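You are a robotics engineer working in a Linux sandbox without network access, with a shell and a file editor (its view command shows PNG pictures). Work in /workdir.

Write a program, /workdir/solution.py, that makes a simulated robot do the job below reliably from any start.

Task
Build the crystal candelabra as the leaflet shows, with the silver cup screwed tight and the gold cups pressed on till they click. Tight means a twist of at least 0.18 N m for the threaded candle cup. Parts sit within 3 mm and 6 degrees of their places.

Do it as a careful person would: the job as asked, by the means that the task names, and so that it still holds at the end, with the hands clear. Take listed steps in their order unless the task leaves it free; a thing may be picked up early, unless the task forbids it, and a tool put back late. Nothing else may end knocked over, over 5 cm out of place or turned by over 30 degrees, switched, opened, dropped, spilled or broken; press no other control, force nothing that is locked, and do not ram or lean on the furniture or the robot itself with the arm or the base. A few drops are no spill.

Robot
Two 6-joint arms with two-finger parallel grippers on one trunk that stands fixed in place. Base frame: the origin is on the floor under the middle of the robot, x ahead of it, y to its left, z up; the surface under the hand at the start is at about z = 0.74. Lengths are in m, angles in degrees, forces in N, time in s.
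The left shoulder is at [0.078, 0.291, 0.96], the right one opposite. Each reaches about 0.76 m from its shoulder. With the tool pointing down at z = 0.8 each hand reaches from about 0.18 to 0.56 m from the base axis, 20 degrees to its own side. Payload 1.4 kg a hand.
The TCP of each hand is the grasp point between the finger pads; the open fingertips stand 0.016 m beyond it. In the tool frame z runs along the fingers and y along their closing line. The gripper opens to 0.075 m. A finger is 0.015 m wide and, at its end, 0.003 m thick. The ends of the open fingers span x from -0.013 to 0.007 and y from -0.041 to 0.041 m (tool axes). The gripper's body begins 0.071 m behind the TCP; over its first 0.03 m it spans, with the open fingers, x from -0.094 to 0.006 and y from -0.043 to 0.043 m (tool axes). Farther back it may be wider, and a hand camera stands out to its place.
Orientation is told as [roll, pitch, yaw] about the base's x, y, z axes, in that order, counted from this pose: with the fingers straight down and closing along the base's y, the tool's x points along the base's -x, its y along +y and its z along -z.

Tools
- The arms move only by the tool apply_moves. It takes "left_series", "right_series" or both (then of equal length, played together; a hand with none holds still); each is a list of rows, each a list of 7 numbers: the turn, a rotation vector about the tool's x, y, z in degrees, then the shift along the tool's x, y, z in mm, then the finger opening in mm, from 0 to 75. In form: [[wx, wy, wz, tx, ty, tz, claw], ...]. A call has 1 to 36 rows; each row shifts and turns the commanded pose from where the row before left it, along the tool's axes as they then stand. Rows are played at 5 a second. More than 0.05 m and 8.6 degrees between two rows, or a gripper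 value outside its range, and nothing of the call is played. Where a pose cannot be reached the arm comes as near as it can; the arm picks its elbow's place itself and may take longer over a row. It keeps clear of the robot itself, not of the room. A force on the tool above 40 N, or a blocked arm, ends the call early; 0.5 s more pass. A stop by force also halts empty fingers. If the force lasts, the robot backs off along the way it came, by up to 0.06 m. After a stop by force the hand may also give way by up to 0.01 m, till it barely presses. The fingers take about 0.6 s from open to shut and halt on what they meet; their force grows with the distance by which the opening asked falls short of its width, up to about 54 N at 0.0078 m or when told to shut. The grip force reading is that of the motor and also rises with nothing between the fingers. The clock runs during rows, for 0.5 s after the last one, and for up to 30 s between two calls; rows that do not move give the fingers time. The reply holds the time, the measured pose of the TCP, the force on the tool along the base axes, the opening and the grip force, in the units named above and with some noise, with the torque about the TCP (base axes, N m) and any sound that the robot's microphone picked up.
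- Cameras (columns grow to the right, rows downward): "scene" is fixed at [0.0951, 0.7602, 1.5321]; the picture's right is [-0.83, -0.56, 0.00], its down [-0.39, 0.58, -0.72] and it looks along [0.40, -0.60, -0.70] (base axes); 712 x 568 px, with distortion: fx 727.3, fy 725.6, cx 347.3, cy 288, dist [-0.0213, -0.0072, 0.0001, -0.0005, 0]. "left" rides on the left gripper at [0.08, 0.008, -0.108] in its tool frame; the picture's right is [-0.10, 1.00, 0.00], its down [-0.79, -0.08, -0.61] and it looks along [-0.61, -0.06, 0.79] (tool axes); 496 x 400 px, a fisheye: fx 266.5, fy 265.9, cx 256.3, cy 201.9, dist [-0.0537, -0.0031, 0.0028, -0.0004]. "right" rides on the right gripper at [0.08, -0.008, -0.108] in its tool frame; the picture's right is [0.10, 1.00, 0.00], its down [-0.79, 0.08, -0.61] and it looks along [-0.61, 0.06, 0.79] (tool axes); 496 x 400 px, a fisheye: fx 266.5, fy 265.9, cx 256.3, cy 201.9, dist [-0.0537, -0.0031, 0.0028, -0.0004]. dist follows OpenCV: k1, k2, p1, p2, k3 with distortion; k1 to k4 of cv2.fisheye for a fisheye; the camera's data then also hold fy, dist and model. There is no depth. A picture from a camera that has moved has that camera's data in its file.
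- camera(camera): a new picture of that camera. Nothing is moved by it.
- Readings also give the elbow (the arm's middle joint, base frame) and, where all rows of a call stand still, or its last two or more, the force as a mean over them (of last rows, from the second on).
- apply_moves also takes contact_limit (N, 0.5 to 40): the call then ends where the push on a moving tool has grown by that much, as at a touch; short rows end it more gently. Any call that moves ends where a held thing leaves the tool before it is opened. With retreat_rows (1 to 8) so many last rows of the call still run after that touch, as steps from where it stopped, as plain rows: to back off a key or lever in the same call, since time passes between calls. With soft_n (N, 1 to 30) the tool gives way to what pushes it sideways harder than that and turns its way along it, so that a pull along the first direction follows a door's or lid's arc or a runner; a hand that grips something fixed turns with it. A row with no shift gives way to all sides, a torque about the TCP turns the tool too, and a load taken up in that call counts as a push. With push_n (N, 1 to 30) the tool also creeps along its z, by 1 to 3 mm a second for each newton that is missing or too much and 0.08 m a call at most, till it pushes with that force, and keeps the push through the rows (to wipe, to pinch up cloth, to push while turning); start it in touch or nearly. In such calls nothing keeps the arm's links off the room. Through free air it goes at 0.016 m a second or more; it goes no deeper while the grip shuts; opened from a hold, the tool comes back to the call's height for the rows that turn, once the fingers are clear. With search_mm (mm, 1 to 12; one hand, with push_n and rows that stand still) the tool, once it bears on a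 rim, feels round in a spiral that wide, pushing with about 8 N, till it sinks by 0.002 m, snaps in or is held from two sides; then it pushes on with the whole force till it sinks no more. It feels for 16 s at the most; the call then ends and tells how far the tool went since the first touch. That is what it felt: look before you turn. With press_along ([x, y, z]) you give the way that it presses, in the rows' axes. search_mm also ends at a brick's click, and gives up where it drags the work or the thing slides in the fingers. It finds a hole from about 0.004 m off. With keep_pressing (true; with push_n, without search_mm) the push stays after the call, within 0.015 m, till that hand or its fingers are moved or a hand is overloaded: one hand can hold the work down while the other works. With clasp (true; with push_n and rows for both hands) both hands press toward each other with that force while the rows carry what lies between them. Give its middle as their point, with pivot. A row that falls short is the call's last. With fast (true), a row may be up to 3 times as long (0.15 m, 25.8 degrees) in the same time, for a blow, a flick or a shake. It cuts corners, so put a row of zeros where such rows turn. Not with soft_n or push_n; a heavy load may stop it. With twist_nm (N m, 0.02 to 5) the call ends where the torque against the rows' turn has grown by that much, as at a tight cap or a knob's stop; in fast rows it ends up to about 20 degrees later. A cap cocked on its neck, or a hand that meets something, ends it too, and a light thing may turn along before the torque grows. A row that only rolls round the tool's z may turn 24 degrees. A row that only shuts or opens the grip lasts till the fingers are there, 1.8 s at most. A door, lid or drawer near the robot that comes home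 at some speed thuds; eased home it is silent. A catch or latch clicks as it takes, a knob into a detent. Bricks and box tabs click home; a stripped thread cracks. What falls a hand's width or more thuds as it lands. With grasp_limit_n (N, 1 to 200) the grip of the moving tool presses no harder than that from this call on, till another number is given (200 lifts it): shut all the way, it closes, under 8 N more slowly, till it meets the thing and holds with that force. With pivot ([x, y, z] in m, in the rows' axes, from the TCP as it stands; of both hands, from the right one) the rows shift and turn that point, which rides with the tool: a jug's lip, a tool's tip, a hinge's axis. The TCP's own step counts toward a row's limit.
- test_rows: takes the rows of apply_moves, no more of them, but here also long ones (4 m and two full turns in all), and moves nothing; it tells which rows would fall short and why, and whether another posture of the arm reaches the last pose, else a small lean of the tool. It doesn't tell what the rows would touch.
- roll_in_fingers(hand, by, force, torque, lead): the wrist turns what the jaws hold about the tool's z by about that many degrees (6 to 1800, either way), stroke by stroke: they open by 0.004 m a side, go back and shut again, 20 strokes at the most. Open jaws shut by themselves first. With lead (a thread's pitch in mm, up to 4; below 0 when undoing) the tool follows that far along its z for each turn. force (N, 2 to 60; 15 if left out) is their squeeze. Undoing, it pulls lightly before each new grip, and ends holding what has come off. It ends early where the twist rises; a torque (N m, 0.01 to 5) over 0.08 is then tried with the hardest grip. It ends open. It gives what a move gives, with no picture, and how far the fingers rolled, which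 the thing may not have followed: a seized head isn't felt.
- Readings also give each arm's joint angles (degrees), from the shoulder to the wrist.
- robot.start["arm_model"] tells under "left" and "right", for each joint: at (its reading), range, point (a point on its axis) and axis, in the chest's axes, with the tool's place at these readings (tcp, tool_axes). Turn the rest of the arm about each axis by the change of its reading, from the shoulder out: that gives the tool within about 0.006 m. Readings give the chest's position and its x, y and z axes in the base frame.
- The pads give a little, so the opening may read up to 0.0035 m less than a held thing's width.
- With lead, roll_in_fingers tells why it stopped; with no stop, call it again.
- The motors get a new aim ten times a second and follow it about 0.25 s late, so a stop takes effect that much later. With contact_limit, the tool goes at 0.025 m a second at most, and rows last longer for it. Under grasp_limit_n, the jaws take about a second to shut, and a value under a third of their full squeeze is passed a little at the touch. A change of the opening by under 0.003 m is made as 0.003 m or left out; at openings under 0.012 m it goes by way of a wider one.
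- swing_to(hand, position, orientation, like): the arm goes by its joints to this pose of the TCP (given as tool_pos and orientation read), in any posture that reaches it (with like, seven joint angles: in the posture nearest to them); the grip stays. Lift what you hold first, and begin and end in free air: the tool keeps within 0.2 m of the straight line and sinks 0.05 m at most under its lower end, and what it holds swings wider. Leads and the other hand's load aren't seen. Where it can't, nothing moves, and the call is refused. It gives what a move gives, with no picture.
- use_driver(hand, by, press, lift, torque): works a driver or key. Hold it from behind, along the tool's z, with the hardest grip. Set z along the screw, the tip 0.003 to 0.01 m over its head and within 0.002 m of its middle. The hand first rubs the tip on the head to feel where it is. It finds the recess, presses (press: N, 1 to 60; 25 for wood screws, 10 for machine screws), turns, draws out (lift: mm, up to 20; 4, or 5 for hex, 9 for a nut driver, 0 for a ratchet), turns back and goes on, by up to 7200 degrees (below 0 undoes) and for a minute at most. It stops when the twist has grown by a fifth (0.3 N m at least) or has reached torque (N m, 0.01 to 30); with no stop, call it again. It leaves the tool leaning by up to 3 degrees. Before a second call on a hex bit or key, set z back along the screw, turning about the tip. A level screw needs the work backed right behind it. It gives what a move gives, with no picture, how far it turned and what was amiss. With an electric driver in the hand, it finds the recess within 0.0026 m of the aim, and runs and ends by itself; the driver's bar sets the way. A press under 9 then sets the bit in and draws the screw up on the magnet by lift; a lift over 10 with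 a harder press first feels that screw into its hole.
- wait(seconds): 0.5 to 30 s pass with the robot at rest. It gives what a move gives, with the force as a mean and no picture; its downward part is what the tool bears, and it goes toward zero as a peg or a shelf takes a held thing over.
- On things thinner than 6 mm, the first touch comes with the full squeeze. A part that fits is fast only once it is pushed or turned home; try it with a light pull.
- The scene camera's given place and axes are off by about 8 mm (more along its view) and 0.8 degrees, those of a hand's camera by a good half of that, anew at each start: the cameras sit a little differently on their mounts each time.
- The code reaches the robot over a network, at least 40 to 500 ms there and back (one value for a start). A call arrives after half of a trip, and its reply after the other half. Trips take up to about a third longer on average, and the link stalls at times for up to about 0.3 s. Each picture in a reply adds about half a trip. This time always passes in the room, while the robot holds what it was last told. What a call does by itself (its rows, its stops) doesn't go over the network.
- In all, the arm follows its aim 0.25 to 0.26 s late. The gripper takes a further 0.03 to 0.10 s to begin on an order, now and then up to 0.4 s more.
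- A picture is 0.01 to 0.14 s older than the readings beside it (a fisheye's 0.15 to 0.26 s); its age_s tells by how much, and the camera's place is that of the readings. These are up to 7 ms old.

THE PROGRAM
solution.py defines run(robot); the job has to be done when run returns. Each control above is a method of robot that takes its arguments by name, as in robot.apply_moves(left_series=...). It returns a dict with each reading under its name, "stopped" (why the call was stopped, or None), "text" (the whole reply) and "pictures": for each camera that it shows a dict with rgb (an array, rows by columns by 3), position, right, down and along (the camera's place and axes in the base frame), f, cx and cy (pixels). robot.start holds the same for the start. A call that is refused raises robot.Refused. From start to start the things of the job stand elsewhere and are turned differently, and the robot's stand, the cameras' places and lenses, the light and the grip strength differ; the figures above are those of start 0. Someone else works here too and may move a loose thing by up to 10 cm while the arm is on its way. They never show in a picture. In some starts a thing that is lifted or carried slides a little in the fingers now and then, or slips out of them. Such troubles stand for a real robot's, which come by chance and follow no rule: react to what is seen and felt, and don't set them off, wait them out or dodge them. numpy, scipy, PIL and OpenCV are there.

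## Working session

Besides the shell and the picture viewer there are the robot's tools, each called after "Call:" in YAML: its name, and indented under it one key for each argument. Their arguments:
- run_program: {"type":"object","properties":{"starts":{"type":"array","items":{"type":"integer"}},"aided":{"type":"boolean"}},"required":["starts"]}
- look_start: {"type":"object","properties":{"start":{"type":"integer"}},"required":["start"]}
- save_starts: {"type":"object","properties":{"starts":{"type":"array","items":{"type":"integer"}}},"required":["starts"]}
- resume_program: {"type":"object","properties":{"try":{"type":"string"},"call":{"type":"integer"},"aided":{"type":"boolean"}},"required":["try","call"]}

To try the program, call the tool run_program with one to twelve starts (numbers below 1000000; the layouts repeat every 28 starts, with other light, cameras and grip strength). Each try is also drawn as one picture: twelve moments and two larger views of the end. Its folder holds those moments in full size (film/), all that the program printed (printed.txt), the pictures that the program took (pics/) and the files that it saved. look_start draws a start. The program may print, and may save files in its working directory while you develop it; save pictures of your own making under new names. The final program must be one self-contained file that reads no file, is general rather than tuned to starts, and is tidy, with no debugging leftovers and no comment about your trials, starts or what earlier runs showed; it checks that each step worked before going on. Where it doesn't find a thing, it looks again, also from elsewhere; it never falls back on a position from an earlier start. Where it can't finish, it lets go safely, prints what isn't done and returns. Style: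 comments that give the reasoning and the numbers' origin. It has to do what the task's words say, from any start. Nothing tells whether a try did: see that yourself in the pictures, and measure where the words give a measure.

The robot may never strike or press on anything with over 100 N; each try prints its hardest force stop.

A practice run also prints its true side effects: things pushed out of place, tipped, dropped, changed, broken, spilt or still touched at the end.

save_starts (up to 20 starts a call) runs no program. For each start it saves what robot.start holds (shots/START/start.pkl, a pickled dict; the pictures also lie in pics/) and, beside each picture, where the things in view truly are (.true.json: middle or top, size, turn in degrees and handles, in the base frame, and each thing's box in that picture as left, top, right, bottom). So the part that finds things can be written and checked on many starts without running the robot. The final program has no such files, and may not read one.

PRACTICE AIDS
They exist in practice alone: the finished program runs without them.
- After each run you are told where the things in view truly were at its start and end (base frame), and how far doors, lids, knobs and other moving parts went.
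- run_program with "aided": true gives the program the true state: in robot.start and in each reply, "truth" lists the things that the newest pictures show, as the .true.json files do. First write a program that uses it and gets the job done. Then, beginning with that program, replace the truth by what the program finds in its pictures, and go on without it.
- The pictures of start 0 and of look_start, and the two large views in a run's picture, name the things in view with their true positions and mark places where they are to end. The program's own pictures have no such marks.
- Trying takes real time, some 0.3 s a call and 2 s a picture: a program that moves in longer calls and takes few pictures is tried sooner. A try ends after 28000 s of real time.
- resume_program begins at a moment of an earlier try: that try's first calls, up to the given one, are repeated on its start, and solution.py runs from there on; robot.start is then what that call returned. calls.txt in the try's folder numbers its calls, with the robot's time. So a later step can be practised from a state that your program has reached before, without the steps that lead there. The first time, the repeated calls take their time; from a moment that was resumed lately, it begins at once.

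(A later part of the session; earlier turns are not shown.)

View /workdir/tmp/a.png

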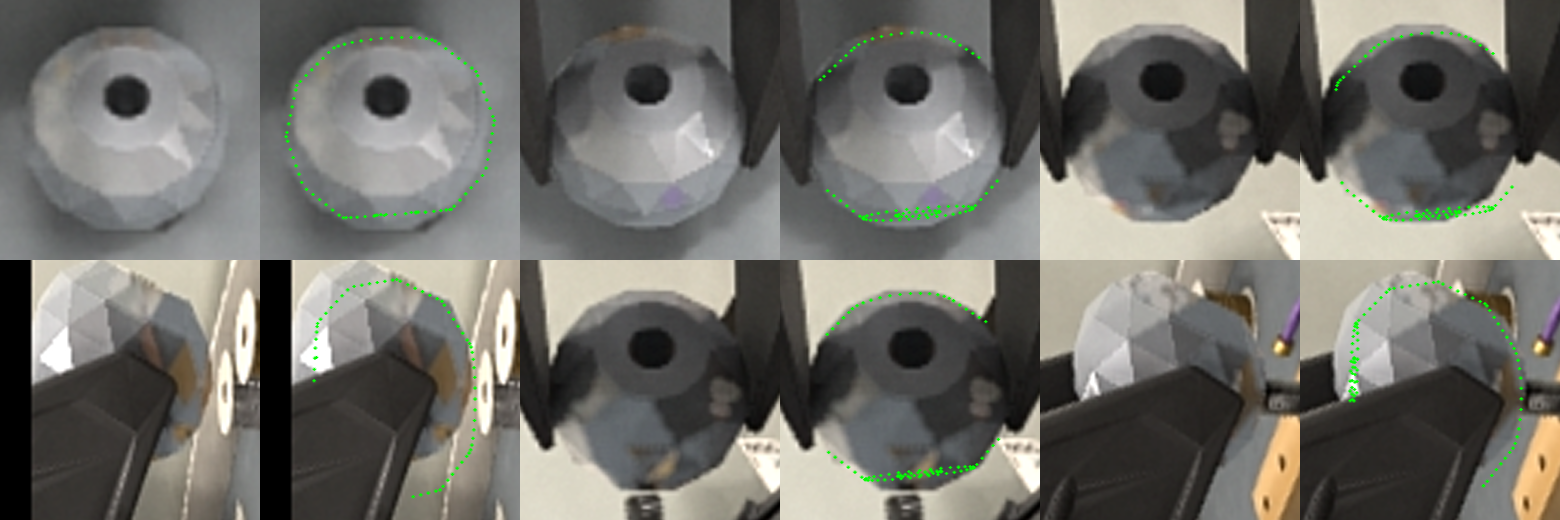

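```bash
cd /workdir; ls; wc -l src/*; cat tmp/build.sh; cat src/00_head.py src/10_kin.py
```

```text
old
pics
runs
shots
solution.py
src
start0
tmp
    12 src/00_head.py
   268 src/10_kin.py
    74 src/20_cam.py
   177 src/30_shapes.py
    71 src/32_parts.py
   172 src/40_fit.py
   115 src/45_calib.py
   161 src/47_chart.py
   266 src/50_motion.py
   166 src/55_grips.py
   141 src/60_rig.py
   213 src/62_survey.py
   246 src/64_handle.py
   309 src/66_seat.py
   229 src/70_build.py
    78 src/x_base.py
   131 src/x_dev.py
  2829 total
#!/bin/bash
# build.sh [extra files...]: solution.py = numbered modules + extras
cd /workdir && cat src/[0-9]*.py "$@" > solution.py && python3 -c "compile(open('solution.py').read(),'s','exec')"
import collections
import functools
import math

import cv2
import numpy as np
from scipy import ndimage
from scipy.sparse.csgraph import dijkstra
from scipy.spatial import ConvexHull, cKDTree
from scipy.spatial.distance import cdist
from scipy.spatial.transform import Rotation

# ======================================================================================
# Small helpers. Lengths are metres and angles radians unless a name says otherwise.
# ======================================================================================

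MM = 0.001
DEG = math.pi / 180
TABLE = 0.74
UP = np.array([0.0, 0.0, 1.0])
HANDS = ("left", "right")
SIDE = {"left": 1.0, "right": -1.0}
OTHER = {"left": "right", "right": "left"}


class Trouble(Exception):
    """A step did not work out; the caller may look again and retry."""


class Slip(Trouble):
    """A part has left the fingers."""


class NoWay(Trouble):
    """An arm cannot get to a posture; nothing has moved."""


def norm(v):
    return np.linalg.norm(v, axis=-1)


def unit(v):
    return v / np.maximum(norm(v), 1e-12)[..., None]


def wrap(angle, period=2 * math.pi):
    return (angle + period / 2) % period - period / 2


def flat(angle):
    """The level unit vector with this heading."""
    return np.stack([np.cos(angle), np.sin(angle), np.zeros_like(angle)], -1)


def about(axis, angle):
    """Rotation matrices about the coordinate axis 0, 1 or 2."""
    c, s = np.cos(angle), np.sin(angle)
    i, j = (axis + 1) % 3, (axis + 2) % 3
    R = np.zeros(np.shape(angle) + (3, 3))
    R[..., axis, axis] = 1
    R[..., i, i], R[..., i, j], R[..., j, i], R[..., j, j] = c, -s, s, c
    return R


def turn(rotvec):
    return Rotation.from_rotvec(rotvec).as_matrix()


def rotvec(R):
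    return Rotation.from_matrix(R).as_rotvec()


def skew(v):
    return np.cross(np.eye(3), v[..., None, :])


def swing(a, b):
    """The smallest rotation that takes the unit vector a to b."""
    axis = np.cross(a, b)
    return turn(unit(axis) * math.atan2(norm(axis), a @ b))


def angle_between(a, b):
    return np.arctan2(norm(np.cross(a, b)), (a * b).sum(-1))


def attitude(heading, lean, bank=0.0):
    """Tool axes: fingers leaning from straight down toward a heading, banked about them."""
    return about(2, heading) @ about(1, math.pi - np.asarray(lean)) @ about(2, bank)


def apply(R, v):
    return (R @ np.asarray(v, float)[..., None])[..., 0]


class Pose:
    """One rigid placement or a stack of them: axes R (as columns) and origin p."""

    def __init__(self, R, p):
        self.R, self.p = np.asarray(R, float), np.asarray(p, float)

    def __matmul__(self, other):
        if isinstance(other, Pose):
            return Pose(self.R @ other.R, self.p + apply(self.R, other.p))
        return self.p + (np.asarray(other) @ self.R.T if self.R.ndim == 2 else apply(self.R, other))

    def __getitem__(self, index):
        count = np.broadcast_shapes(self.R.shape[:-2], self.p.shape[:-1])
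        return Pose(np.broadcast_to(self.R, count + (3, 3))[index], np.broadcast_to(self.p, count + (3,))[index])

    @staticmethod
    def stack(poses):
        return Pose([pose.R for pose in poses], [pose.p for pose in poses])

    def inv(self):
        back = self.R.swapaxes(-1, -2)
        return Pose(back, -apply(back, self.p))

    def local(self, points):
        return (points - self.p) @ self.R if self.R.ndim == 2 else apply(self.R.swapaxes(-1, -2), points - self.p)

    def shifted(self, shift):
        return Pose(self.R, self.p + shift)

    def turned(self, R, pivot):
        return Pose(R @ self.R, pivot + apply(R, self.p - pivot))

    def minus(self, other):
        """The turn and the shift (base axes) that lead from the other pose to this one."""
        return np.r_[rotvec(self.R @ other.R.T), self.p - other.p]

    def plus(self, move):
        return Pose(turn(move[..., :3]) @ self.R, self.p + move[..., 3:])

    @property
    def axis(self):
        return self.R[..., 2]


# ======================================================================================
# The arms. The link lengths are those of robot.start["arm_model"], turned back to the
# posture with the upper arm upright and the forearm and fingers pointing ahead; the six
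# angles here count from that posture, with the same signs for both arms.
# ======================================================================================

LINKS = np.array([[0, 0, 0], [0.02, 0, 0], [0, 0, 0.264], [0.245, 0, 0.06], [0.074, 0, 0], [0, 0, 0]])
JOINT_AXES = (2, 1, 1, 1, 2, 0)
TOOL_AXES = np.array([[0.0, 0, 1], [0, 1, 0], [-1, 0, 0]])
WRIST = np.array([-0.044, 0, -0.1663])  # where the last two joint axes cross, in the tool frame
LOWEST = np.array([-148, -88, -88, -88, -88, -118]) * DEG
HIGHEST = np.array([148, 118, 85, 88, 88, 118]) * DEG
# How stiffly the joints follow their command (N m per rad), from their lag under a known weight.
STIFFNESS = np.array([400, 400, 450, 14, 12, 10])
NO_LOAD = np.zeros(6)
# Rough mass (kg) and its middle for the links from the upper arm on. They only shape the sag,
# whose size the calibration finds.
LINK_MASSES = ((1.5, (0, 0, 0.13)), (1.0, (0.125, 0, 0.05)), (0.45, (0.055, 0, 0.04)),
               (0.4, (0.035, 0, 0)), (0.65, (0.065, 0, 0)))


def stated_base(hand):
    """The arm's first axis, at the height of its shoulder."""
    return Pose(np.eye(3), [0.06, 0.3 * SIDE[hand], 0.96])


def link_frames(base, q):
    """Origins (..., 6, 3) and axes (..., 6, 3, 3) of the links at joint angles q (..., 6)."""
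    R, p = base.R, base.p + np.zeros(q.shape[:-1] + (3,))
    origins, axes = [], []
    for k in range(6):
        p = p + R @ LINKS[k]
        R = R @ about(JOINT_AXES[k], q[..., k])
        origins.append(p)
        axes.append(R)
    return np.stack(origins, -2), np.stack(axes, -3)


def forward(base, q):
    origins, axes = link_frames(base, q)
    R = axes[..., 5, :, :] @ TOOL_AXES
    return Pose(R, origins[..., 5, :] - R @ WRIST)


def inverse(base, tool):
    """Joint angles (elbow up) for one or many tool poses; NaN where out of reach."""
    w = base.local(tool.p + tool.R @ WRIST)
    yaw = np.arctan2(w[..., 1], w[..., 0])
    L = about(2, -yaw) @ base.R.T @ tool.R @ TOOL_AXES.T
    pitch = np.arctan2(-L[..., 2, 0], L[..., 0, 0])
    x = np.hypot(w[..., 0], w[..., 1]) - LINKS[1, 0] - LINKS[4, 0] * np.cos(pitch)
    z = w[..., 2] + LINKS[4, 0] * np.sin(pitch)
    upper, fore, far = LINKS[2, 2], norm(LINKS[3]), np.hypot(x, z)
    with np.errstate(invalid="ignore"):
        lift = np.arctan2(x, z) - np.arccos((upper**2 + far**2 - fore**2) / (2 * upper * far))
        elbow = math.pi - np.arccos((upper**2 + fore**2 - far**2) / (2 * upper * fore))
    elbow = elbow - math.atan2(LINKS[3, 0], LINKS[3, 2])
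    return np.stack([yaw, lift, elbow, pitch - lift - elbow, np.arcsin(np.clip(L[..., 1, 0], -1, 1)),
                     np.arctan2(-L[..., 1, 2], L[..., 1, 1])], -1)


def joint_axes(axes):
    return np.stack([axes[..., k, :, JOINT_AXES[k]] for k in range(6)], -2)


def gravity_torque(base, q):
    origins, axes = link_frames(base, q)
    along, torque = joint_axes(axes), np.zeros(q.shape)
    for k, (mass, middle) in enumerate(LINK_MASSES, 1):
        lever = (origins[..., k, :] + axes[..., k, :, :] @ middle)[..., None, :] - origins[..., :k + 1, :]
        torque[..., :k + 1] += (along[..., :k + 1, :] * np.cross(lever, -9.81 * mass * UP)).sum(-1)
    return torque


def load_torque(base, q, load):
    """The joint torques from a load: a force on the hand (base axes) and where it acts (tool frame)."""
    origins, axes = link_frames(base, q)
    lever = (forward(base, q) @ load[3:])[..., None, :] - origins
    return (joint_axes(axes) * np.cross(lever, load[:3])).sum(-1)


def camera_mount(hand):
    """The camera's stated place in the tool frame (axes: right, down, along)."""
    s = SIDE[hand]
    along, right = unit(np.array([-0.609, -0.0597 * s, 0.791])), np.array([-0.0975 * s, 0.9952, 0])
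    down = unit(np.cross(along, right))
    return Pose(np.stack([np.cross(down, along), down, along], 1), [0.08, 0.008 * s, -0.108])


class ArmModel:
    """Where an arm truly is for its readings.

    The joints read with an offset and give under the arm's weight, the camera sits off its mount
    and the arm off its stand. `errors` holds 6 offsets, 6 sags (rad per N m), the mount's turn
    and shift, and the stand's turn and shift.
    """

    # Usual values and scatter of these errors, from fits to a few hundred pictures.
    USUAL = np.r_[np.zeros(6), np.array([0, 0.035, 0.04, 0.3, 0.8, 0]) * DEG, np.zeros(6),
                  0, -1.15 * DEG, 0, 4 * MM, 0, -5.5 * MM]
    SCATTER = np.r_[np.array([0.5, 0.5, 0.5, 2, 2, 3]) * DEG, np.array([1e-3, 0.01, 0.01, 0.05, 0.2, 1e-3]) * DEG,
                    [0.3 * DEG] * 3, 6 * MM, 2.5 * MM, 6 * MM, [0.3 * DEG] * 3, [5 * MM] * 3]

    def __init__(self, hand):
        self.hand, self.stated = hand, stated_base(hand)
        self.set(self.USUAL.copy())

    def set(self, errors):
        mount = camera_mount(self.hand)
        self.errors = errors
        self.mount = Pose(turn(errors[12:15]) @ mount.R, mount.p + errors[15:18])
        self.base = Pose(turn(errors[18:21]), self.stated.p + errors[21:24])

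    def torque(self, q, load):
        return gravity_torque(self.base, q) + load_torque(self.base, q, load)

    def true_joints(self, read, torque):
        return read + self.errors[:6] + self.errors[6:12] * torque

    def read_joints(self, true, load):
        read = true - self.errors[:6]
        return read - self.errors[6:12] * self.torque(read, load)

    def camera(self, read, torque):
        return forward(self.base, self.true_joints(read, torque)) @ self.mount

    def camera_slopes(self, read, torque):
        """How the camera turns and shifts (6 rows, base axes) with each of the errors."""
        origins, axes = link_frames(self.base, self.true_joints(read, torque))
        along, tool, eye = joint_axes(axes), axes[5] @ TOOL_AXES, self.camera(read, torque).p
        joints = np.c_[along, np.cross(along, eye - origins)].T
        zero, one = np.zeros((3, 3)), np.eye(3)
        return np.c_[joints, joints * torque, np.r_[tool, zero], np.r_[zero, tool],
                     np.r_[one, -skew(eye - self.base.p)], np.r_[zero, one]]

    def slack(self, q):
        """How far the true angles q are from the nearest joint stop; negative when out of reach."""
        read = q - self.errors[:6]
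        return np.nan_to_num(np.minimum(read - LOWEST, HIGHEST - read).min(-1), nan=-1.0)
```

```bash
cd /workdir; cat src/50_motion.py src/55_grips.py
```

```text
# ======================================================================================
# Keeping clear of things, and moving an arm
# ======================================================================================

class Obstacles:
    """Surface dots to keep clear of, sorted into cells so that most can be ruled out at once."""

    def __init__(self, dots):
        dots = np.concatenate([[(0, 0, -1.0)], *dots])
        cells, index, self.counts = np.unique(np.floor(dots / (16 * MM)) @ [1, 1e3, 1e6],
                                              return_inverse=True, return_counts=True)
        self.dots, self.firsts = dots[np.argsort(index)], np.cumsum(self.counts) - self.counts
        low, high = np.minimum.reduceat(self.dots, self.firsts), np.maximum.reduceat(self.dots, self.firsts)
        self.centres, self.radii = (low + high) / 2, norm(high - low) / 2

    def gap(self, body, within):
        """The body's distance from the dots at each of its poses, told only up to `within`."""
        poses = body.pose[...]
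        gaps, middles, reach = np.full(len(poses.p), within), poses @ body.shape.middle, body.shape.radius + within
        beyond = np.maximum(middles.min(0, initial=9) - self.centres, self.centres - middles.max(0, initial=-9)).max(1)
        cells = np.nonzero(beyond < self.radii + reach)[0]
        pose, cell = np.nonzero(cdist(middles, self.centres[cells]) < self.radii[cells] + reach)
        cell = cells[cell]
        rough = body.shape.distance(poses[pose].local(self.centres[cell]))
        np.minimum.at(gaps, pose, rough + self.radii[cell])
        near = (rough - self.radii[cell] < gaps[pose]) & (gaps[pose] > 0)
        pose, cell = pose[near], cell[near]
        counts = self.counts[cell]
        dot = np.repeat(self.firsts[cell] - np.cumsum(counts) + counts, counts) + np.arange(counts.sum())
        pose = np.repeat(pose, counts)
        np.minimum.at(gaps, pose, body.shape.distance(poses[pose].local(self.dots[dot])))
        return gaps


def height(body):
    """How far the body's lowest point is above the table."""
    return body.pose.p[..., 2] + (body.pose.R[..., 2, :] @ body.shape.hull.T).min(-1) - TABLE


def off_trunk(body):
    """How far a body is from where the controller would hold it off the robot itself.

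    Postures that it refuses come within about 0.025 m of a bench (x up to 0.153, z up to 0.855) or of
    the arms' stands on it (0.054 m round each first axis, z up to 1.005).
    """
    x, y, z = np.moveaxis(body.pose.p[..., None, :] + body.shape.corners @ body.pose.R.swapaxes(-1, -2), -1, 0)
    stand = np.hypot(np.maximum(np.hypot(x - 0.06, np.abs(y) - 0.3) - 0.054, 0), np.maximum(z - 1.005, 0))
    return np.minimum(np.hypot(np.maximum(x - 0.153, 0), np.maximum(z - 0.855, 0)), stand).min(-1) - 0.022


def ways_out(tool):
    """Directions in which an open hand may leave what stands between its fingers."""
    level = unit(tool.axis * [1, 1, 0] - 0.01 * tool.R[:, 0])
    return unit(np.array([-tool.axis, UP - tool.axis, UP, -level, 0.3 * UP - level]))


def joint_line(a, b, step):
    """Postures from a (left out) to b, so that no part of the arm moves much more than a step between two."""
    count = max(1, math.ceil(norm((b - a) * JOINT_LEVERS) / step))
    return a + (b - a) * (np.arange(1, count + 1) / count)[:, None]


JOINT_LEVERS = np.array([0.5, 0.5, 0.45, 0.25, 0.2, 0.14])  # about how far the hand is from each axis


class Arm:
    """One arm in true coordinates, with the part that it holds."""

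    def __init__(self, rig, hand):
        self.rig, self.hand, self.model = rig, hand, ArmModel(hand)
        self.aim, self.claw = self.read, 75 * MM
        # The part in the fingers, its pose in the tool frame, the grip that was meant, and the gap that it gave.
        self.held = self.in_hand = self.grip = self.width = None
        self.load = NO_LOAD  # what the command makes up for

    @property
    def other(self):
        return self.rig.arms[OTHER[self.hand]]

    def reading(self, name):
        return np.asarray(self.rig.reading[f"{self.hand}_{name}"], float)

    @property
    def read(self):
        roll, pitch, yaw = self.reading("orientation") * DEG
        return Pose(about(2, yaw) @ about(1, pitch) @ about(0, roll) @ np.diag([-1.0, 1, -1]), self.reading("tool_pos"))

    @property
    def q(self):
        read = inverse(self.model.stated, self.read)
        return self.model.true_joints(read, self.model.torque(read, self.load))

    @property
    def tool(self):
        return forward(self.model.base, self.q)

    @property
    def gap(self):
        return float(self.reading("finger_gap"))

    def joints(self, tool):
        return inverse(self.model.base, tool)

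    def bodies(self, q=None, gap=None, cargo=None):
        """Fingers, palm, camera, links and any cargo (a body in the tool frame), now or at the given postures."""
        q = self.q if q is None else q
        origins, axes = link_frames(self.model.base, q)
        links = [Body(shape, Pose(axes[..., k, :, :], origins[..., k, :])) for k, shape in LINK_SHAPES.items()]
        gap = gap if gap is not None else self.gap if self.held else self.claw
        tool = forward(self.model.base, q)
        return gripper(self.hand, tool, gap) + links + ([Body(cargo.shape, tool @ cargo.pose)] if cargo else [])

    def clearance(self, q, obstacles, gap=None, cargo=None, within=0.03, table=True):
        """For each posture, how far the arm and its cargo are from table, trunk and obstacles."""
        bodies = self.bodies(q, gap, cargo)
        clear = np.minimum.reduce([height(body) for body in bodies if table] + [np.full(len(q), within)]
                                  + [off_trunk(body) for body in bodies[:4] + bodies[6:]])
        for body in bodies:
            live = np.nonzero(clear > 0)[0]
            clear[live] = np.minimum(clear[live], obstacles.gap(Body(body.shape, body.pose[live]), within))
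        return clear

    @property
    def cargo(self):
        return self.held and Body(self.held.shape, self.in_hand)

    def has_room(self, q, obstacles, margin):
        """Whether the arm can take all of these postures, and keeps a margin from things in them."""
        q = q.reshape(-1, 6)
        return self.model.slack(q).min() > 1 * DEG and self.clearance(q, obstacles, cargo=self.cargo).min() > margin

    def route(self, goal, obstacles, margin=18 * MM):
        """A free way to a posture: straight if it can be, else over a roadmap whose legs are checked on demand."""
        if self.model.slack(goal) < -0.5 * DEG:
            raise NoWay(f"out of reach of the {self.hand} arm")
        ends = np.array([self.q, goal])
        room = self.clearance(ends, obstacles, cargo=self.cargo)
        room -= 0.3 * np.abs(room)

        def free(q):
            # Near an end that is itself close to something, the margin is only built up gradually.
            need = (room + cdist(q * JOINT_LEVERS, ends * JOINT_LEVERS) ** 2 / 1.5).min(1)
            return self.clearance(q, obstacles, cargo=self.cargo, within=margin) >= np.minimum(need, margin)

        nodes, random = ends, np.random.default_rng(0)
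        blocked, known = {}, set()
        for spread in (0, 0.15, 0.3, 0.6):
            if spread:
                more = ends[0] + (ends[1] - ends[0]) * random.uniform(-0.1, 1.1, (150, 1)).clip(0, 1)
                more += random.normal(0, spread, more.shape) - np.array([0, 1, 0.5, -1, 0, 0]) * spread
                # The way out of a tight place is mostly straight back or up.
                for tool in (forward(self.model.base, end) for end in ends if len(nodes) == 2):
                    out = ways_out(tool)[:, None] * np.array([0.03, 0.06, 0.11])[:, None]
                    more = np.r_[self.joints(tool.shifted(np.r_[out.reshape(-1, 3), out[:, 2] + 0.1 * UP])), more]
                more = more[self.model.slack(more) > 1 * DEG]
                nodes = np.r_[nodes, more[free(more)][:80]]
            cost, hands = cdist(nodes * JOINT_LEVERS, nodes * JOINT_LEVERS) + 0.05, forward(self.model.base, nodes).p
            legs, news = hands - hands[:, None], list(blocked.items())
            for _ in range(80):
                # Legs that take the hand past a place where another leg was blocked are tried later.
                for (i, k), place in news:
                    share = np.clip((legs * (place - hands)[:, None]).sum(2) / (norm(legs) ** 2 + 1e-9), 0, 1)
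                    cost += 0.08 * np.exp(-(norm((hands - place)[:, None] + share[..., None] * legs) / 0.04) ** 2)
                    cost[i, k] = cost[k, i] = np.inf
                before, path = dijkstra(cost, indices=1, return_predecessors=True)[1], [0]
                if before[0] < 0:
                    break
                while path[-1] != 1:
                    path.append(before[path[-1]])
                for leg in zip(path, path[1:]):
                    if leg not in known:
                        line = joint_line(nodes[leg[0]], nodes[leg[1]], 12 * MM)
                        if len(hits := line[~free(line)]):
                            news = [(leg, forward(self.model.base, hits[len(hits) // 2]).p)]
                            blocked.update(news)
                            break
                    known.add(leg)
                else:
                    return nodes[path]
        if margin > 10 * MM:
            return self.route(goal, obstacles, 7 * MM)
        raise NoWay(f"no free way for the {self.hand} arm")

    def rows(self, aims):
        """Rows that take the commanded pose through these poses."""
        return [[*np.r_[rotvec(last.R.T @ aim.R) / DEG, last.local(aim.p) / MM].tolist(), float(np.clip(self.claw / MM, 0, 75))]
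                for last, aim in zip([self.aim] + aims, aims)]

    def play(self, aims, **options):
        """Command these poses in turn; returns why the move was stopped, if it was."""
        for some in (aims[first:first + 36] for first in range(0, len(aims), 36)):
            stopped = self.rig.call("apply_moves", **{f"{self.hand}_series": self.rows(some)}, **options)
            if not stopped and "out of reach" in self.rig.reading["text"]:
                stopped = "held back by its reach"
            self.aim = self.command(self.q, self.load) if stopped else some[-1]
            if stopped and self.held:
                self.rig.call("wait", seconds=1)  # if the part is gone, the fingers shut meanwhile
            self.rig.check_hands()
            if stopped:
                return stopped
        return None

    def command(self, q, load):
        """What to ask of the soft joints so that they come to rest at q under this load."""
        lead = load_torque(self.model.base, q, load) / STIFFNESS
        return forward(self.model.stated, self.model.read_joints(q, load) - lead)

    @property
    def lag(self):
        """How far the tool trails its command for other reasons than its load: friction, or a touch."""
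        return self.aim.minus(self.command(self.q, self.load))

    def follow(self, nodes):
        """Travel through these postures, at some two thirds of what a row may do."""
        # The commanded pose is only known by adding up rows; on average it has no lag.
        self.aim = self.aim.plus(-0.3 * self.lag)
        legs = [joint_line(a, b, 2 * MM) for a, b in zip(nodes, nodes[1:])]
        corners = np.cumsum([len(leg) for leg in legs]) - 1
        dense, aims, last = self.command(np.concatenate(legs), self.load), [], self.aim
        for k in range(corners[-1] + 1):
            move = dense[k].minus(last)
            if k in corners or norm(move[:3]) > 7 * DEG or norm(move[3:]) > 35 * MM:
                aims.append(last := dense[k])
        if stopped := self.play(aims + [last]):
            raise Trouble(f"the {self.hand} arm was {stopped}")

    def line(self, start, goal, step=10 * MM):
        """Postures on the straight line from one tool pose (left out) to another."""
        move = goal.minus(start)
        count = max(1, math.ceil(norm(move[3:]) / step), math.ceil(norm(move[:3]) / (5 * DEG)))
        return self.joints(start.plus(move * (np.arange(1, count + 1) / count)[:, None]))

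    def glide(self, goal, step=10 * MM, load=None):
        """Move the tool straight to a pose, keeping its present lag; a new load is taken up first."""
        lag, load, aims = self.lag, self.load if load is None else load, []
        ramp = int(norm(load[:3] - self.load[:3]) / 3)
        for k in range(ramp):
            force = self.load[:3] + (load[:3] - self.load[:3]) * (k + 1) / (ramp + 1)
            aims.append(self.command(self.q, np.r_[force, load[3:]]).plus(lag))
        q = self.line(self.tool, goal, step)
        if self.model.slack(q).min() < -1 * DEG:
            raise Trouble(f"out of reach of the {self.hand} arm")
        line, self.load = self.command(q, load).plus(lag), load
        return self.play(aims + [line[k] for k in [*range(len(q)), -1]])

    def settle(self, goal, within=1 * MM, tries=3):
        """Work off what friction has left of a move."""
        for _ in range(tries):
            if norm(goal.p - self.tool.p) < within:
                break
            self.glide(goal)

    def weight(self, share=1.0):
        """The load of the part in the fingers."""
        weight, middle = WEIGHTS[self.held.shape]
        return np.r_[-UP * weight * share, self.in_hand @ (UP * middle * MM)]

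    def relax(self):
        """Stop pressing on whatever the hand touches."""
        self.aim = self.command(self.q, self.load)

    def set_claw(self, opening, **options):
        self.claw = opening
        return self.play([self.aim], **options)



# ======================================================================================
# Choosing grips. Costs are in no unit: up to about 1 is comfortable, 3 is just possible.
# ======================================================================================

SPINS = np.arange(36) * 10 * DEG
# Spots on the pad (x, z in the tool frame, mm) that may bear on a part, and what each costs: the
# nearer to the fingertips, the less pad there is round it.
PAD_SPOTS = (((-2, 1), 0.0), ((0, 6), 0.1), ((1, 9.5), 0.3), ((3, 11.5), 0.6), ((3, 13), 1.2))
# Where each part can be gripped: place (mm), width there (mm), heading of the fingers' plane, and
# whether the part can be put into its seat that way.
HOLDS = {
    FOOT: [((0, 0, 138), 7, 0, True)], LARGE_BALL: [((0, 0, 17), 41, 0, True)], SMALL_BALL: [((0, 0, 15), 35, 0, True)],
    RING: [((0, 0, 8), 27.5, 0, True)], DISH: [((0, 0, 8.5), 53.6, 0, True)], CANDLE: [((0, 0, 66), 20.4, 0, True)],
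    DROP: [((0, 0, 52.5), 16, 0, True), ((0, 0, 27), 8.4, 0, False)],
    GOLD_CUP: [((0, 0, 25), 29, 0, True), ((0, 0, 4), 18, 0, False)],
    SILVER_CUP: [((0, 0, 31), 29, 0, True), ((0, 0, 7), 18, 0, False)],
    CROSS_ARM: [((0, -32, 8), 11, 90, True), ((0, -32, 8), 11, -90, True), ((-32, 0, 8), 11, 0, False), ((-32, 0, 8), 11, 180, False)]}
# Where a part can be pinched just to move it about: from and to which height (mm), its width there (mm),
# and how far from square to its axis the fingers may close (degrees).
PINCHES = {DROP: [(52, 53, 16, 35), (18, 40, 8.4, 50), (27, 36, 8.4, 80)], LARGE_BALL: [(16, 22, 41, 33)],
           SMALL_BALL: [(14, 19, 35, 33)], RING: [(6, 9, 27.5, 15)], DISH: [(7, 9, 53.6, 8)], CANDLE: [(30, 75, 20.4, 25)],
           GOLD_CUP: [(18, 30, 29, 40)], SILVER_CUP: [(24, 36, 29, 40)]}
FLOOR = 1.2 * MM  # how near to the table the open fingertips may be planned

# A way to hold a part: the tool's pose in the part's frame, the place that is gripped and its width, the spot of
# the pads that bears on it, and a cost. The pitch is 0 with the fingers pointing down the part's axis and grows
# as they lean forward. `seats` tells whether the part can be seated that way, `square` whether it is no mere pinch.
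Grip = collections.namedtuple("Grip", "tool place width spot cost pitch seats square")
Grip.__hash__, Grip.__eq__ = object.__hash__, object.__eq__
# A grip at one place: the tool's pose there, the offset from which the hand comes, how far the fingers are
# open, and how much higher than that pose it has to begin for the open fingers to clear the table.
Reach = collections.namedtuple("Reach", "cost arm part grip tool way opening lift")


def square_grip(hold, pitch, spot, cost):
    place, width, heading, seats = hold
    R, place, spot = attitude(heading * DEG, pitch * DEG), np.array(place) * MM, np.array([spot[0], 0, spot[1]]) * MM
    return Grip(Pose(R, place - R @ spot), place, width * MM, spot, cost, pitch, seats, True)


@functools.cache
def grips_of(shape):
    """The grips in which the fingers close on the intended place and the part stays off the palm."""
    def fits(grip):
        gaps = [body.distance(shape.dots).min() for body in gripper("left", grip.tool, grip.width + 2 * MM)]
        return min(gaps[:2]) > 0 and min(gaps[2:]) > 4 * MM

    grips = (square_grip(hold, pitch, *spot) for hold in HOLDS[shape] for pitch in range(-180, 180, 6) for spot in PAD_SPOTS)
    return list(filter(fits, grips))


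def strain(arm, q):
    """A cost for postures near a joint's stop or with the elbow nearly straight; inf when out of reach."""
    slack = np.minimum(arm.model.slack(q), np.nan_to_num(q[..., 2] + 70 * DEG))
    return np.where(slack > 2 * DEG, np.maximum(1 - slack / (14 * DEG), 0) ** 2 * 1.5, np.inf)


def crowding(clear, least=1.5 * MM):
    """A cost for passing close to things."""
    return np.where(clear > least, np.maximum(1 - clear / (9 * MM), 0) ** 2 * 2, np.inf)


def finger_height(tools, opening):
    return np.minimum(*[height(finger) for finger in gripper("left", tools, opening)[:2]])


def ranked(arm, tools, cost, opening, obstacles, kind=None, band=0.0, putting=False):
    """Add to the costs of tool poses what it takes an arm to get there and away.

    Gives (cost, index, offset to come from) for the best pose of each kind, as far as it is within `band`
    of the best of all, cheapest first. Checking for room is slow, so it is done for promising poses only.
    """
    q, kind = arm.joints(tools), np.zeros(len(cost), int) if kind is None else kind
    # The wrist should be turned no further than need be, above all where the work is fine.
    cost = cost + strain(arm, q) + (0.4 if putting else 0.15) * np.nan_to_num(q[:, 4:] ** 2).sum(1)
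    todo, best, found = np.nonzero(np.isfinite(cost))[0], np.full(kind.max(initial=0) + 1, np.inf), {}
    over = [height(body) for body in gripper(arm.hand, tools[todo], opening[todo])]
    cost[todo] += np.where(np.minimum(*over[:2]) > 0.99 * FLOOR, crowding(over[2]) + crowding(over[3] - 2 * MM), np.inf)
    todo, batch = todo[np.argsort(cost[todo])], 60
    while len(todo := todo[cost[todo] < np.minimum(best[kind[todo]], best.min() + band)]):
        some, todo, batch = todo[:batch], todo[batch:], min(2 * batch, 1000)
        cost[some] += crowding(arm.clearance(q[some], obstacles, opening[some], within=9 * MM, table=False))
        some = some[cost[some] < np.minimum(best[kind[some]], best.min() + band)]
        back = -tools.axis[some, None]
        ways = 0 * back + 30 * MM * UP if putting else 40 * MM * unit(np.concatenate([UP + back, 0 * back + UP, back], 1))
        path = arm.joints(tools[some, None, None].shifted(ways[:, :, None] * np.array([0.25, 0.6, 1])[:, None]))
        trip = strain(arm, path)
        ok = np.isfinite(trip)
        gaps = np.broadcast_to(opening[some, None, None], ok.shape)[ok]
        trip[ok] += crowding(arm.clearance(path[ok], obstacles, gaps, within=9 * MM, table=False))
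        trip = trip.max(2) + 0.05 * np.arange(ways.shape[1])
        for k, way, total in zip(some, ways[np.arange(len(some)), trip.argmin(1)], cost[some] + 0.5 * trip.min(1)):
            if total < best[kind[k]]:
                best[kind[k]], found[kind[k]] = total, (total, k, way)
    return sorted(entry for entry in found.values() if entry[0] <= best.min() + band)


def spins_for(part, grips):
    """The turns about a part's own axis at which each grip is worth trying (turns x grips)."""
    if abs(part.pose.axis[2]) > 0.98:
        return SPINS[::18, None] if part.shape is CROSS_ARM else SPINS[:, None]
    # On a part that lies, the fingers close level at just two turns.
    up, across = part.pose.R[2], np.array([grip.tool.R[:, 1] for grip in grips])
    middle = math.atan2(up[1], up[0]) - np.arctan2(across[:, 1], across[:, 0])
    return np.array([middle + (side * 90 + bank) * DEG for side in (1, -1) for bank in (0, -10, 10, -20, 20)])


def reaches(arm, part, costs, obstacles, band=0.0, putting=False):
    """How an arm can grip a part where it is, or is to be put, cheapest first; `costs` maps the grips to try to theirs."""
    grips = list(costs)
    if not grips:
        return []
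    spins, kind = (a.ravel() for a in np.broadcast_arrays(spins_for(part, grips), np.arange(len(grips))))
    tools = part.pose @ Pose(about(2, spins), np.zeros(3)) @ Pose.stack([grip.tool for grip in grips])[kind]
    cost = np.array(list(costs.values()))[kind] + 3 * np.abs(tools.R[:, 2, 1])
    opening = np.minimum(np.array([grip.width for grip in grips])[kind] + (10 if putting else 15) * MM, 75 * MM)
    return [Reach(total, arm, part, grips[kind[k]], tools[k], way, opening[k], 0.0)
            for total, k, way in ranked(arm, tools, cost, opening, obstacles, kind, band, putting)]


def pinch(arm, part, obstacles, random):
    """The best of many random pinches, for a part that lies too far or too near to something for a square grip.

    The fingers may close aslant to the part, which then turns between them, and on a slope; the lower
    fingertip then sweeps the table while the hand comes down.
    """
    rows, best = np.array(PINCHES[part.shape], float), None
    ahead = math.atan2(*(part.middle - arm.model.base.p)[1::-1])
    for round_ in range(7):
        if best and round_ % 2:
            numbers = (chosen + random.normal(0, 0.03, (10000, 8)) * random.uniform(0.2, 1.5, (10000, 1))).clip(0, 0.999)
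        elif best and best.cost < 3.5:
            break
        else:
            numbers = random.random((200000, 8))
        row, along, heading, lean, roll, inward, across, spare = numbers.T
        low, high, width, most = (rows[(row * len(rows)).astype(int)] * [MM, MM, MM, DEG]).T
        heading = (heading - 0.5) * 240 * DEG
        R = attitude(ahead + heading, lean * 62 * DEG, heading + (roll - 0.5) * 280 * DEG)
        skew_, slope = np.abs(np.arcsin(R[:, :, 1] @ part.pose.axis)), np.abs(np.arcsin(R[:, 2, 1]))
        # The spot lies 2 to 12 mm in from the pad's end, and the pad widens from 9 mm there at 45 degrees.
        inward, spare = (2 + 10 * inward**2) * MM, (7 + 11 * spare) * MM
        across = 2 * MM + across * (4 * MM + inward)
        depth = np.minimum.reduce([inward, across, (9 * MM + inward - across) * 0.7])
        spot, place = np.c_[7 * MM - across, 0 * across, 16 * MM - inward], UP * (low + (high - low) * along)[:, None]
        tools = Pose(R, part.pose @ place - apply(R, spot))
        live = np.nonzero((skew_ < most) & (slope < 40 * DEG) & np.isfinite(arm.joints(tools)).all(1))[0]
        live = live[finger_height(tools[live], width[live] - 1 * MM) > 0.5 * MM]
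        # A slender part that lies aslant between the pads, which are some 12 mm wide there, needs more room.
        opening = (width + spare + 12 * MM * np.sin(skew_)) / np.cos(skew_) if part.shape is DROP else width + spare
        opening = np.minimum(opening[live], 75 * MM)
        lift = np.maximum(FLOOR - finger_height(tools[live], opening), 0)
        cost = ((skew_ / (45 * DEG)) ** 2 + (slope / (30 * DEG)) ** 2 + (3 * MM / depth) ** 2 + (8 * MM / spare) ** 2)[live]
        cost[cost > (best.cost if best else np.inf)] = np.inf
        for total, i, way in ranked(arm, tools[live].shifted(UP * lift[:, None]), cost, opening, obstacles):
            if not best or total < best.cost:
                k = live[i]
                grip = Grip(part.pose.inv() @ tools[k], place[k], width[k], spot[k], cost[i], None, False, False)
                best, chosen = Reach(total, arm, part, grip, tools[k], way, opening[i], lift[i]), numbers[k]
    return best


def cheapest(options):
    return min(filter(None, options), key=lambda option: option[0], default=None)
```

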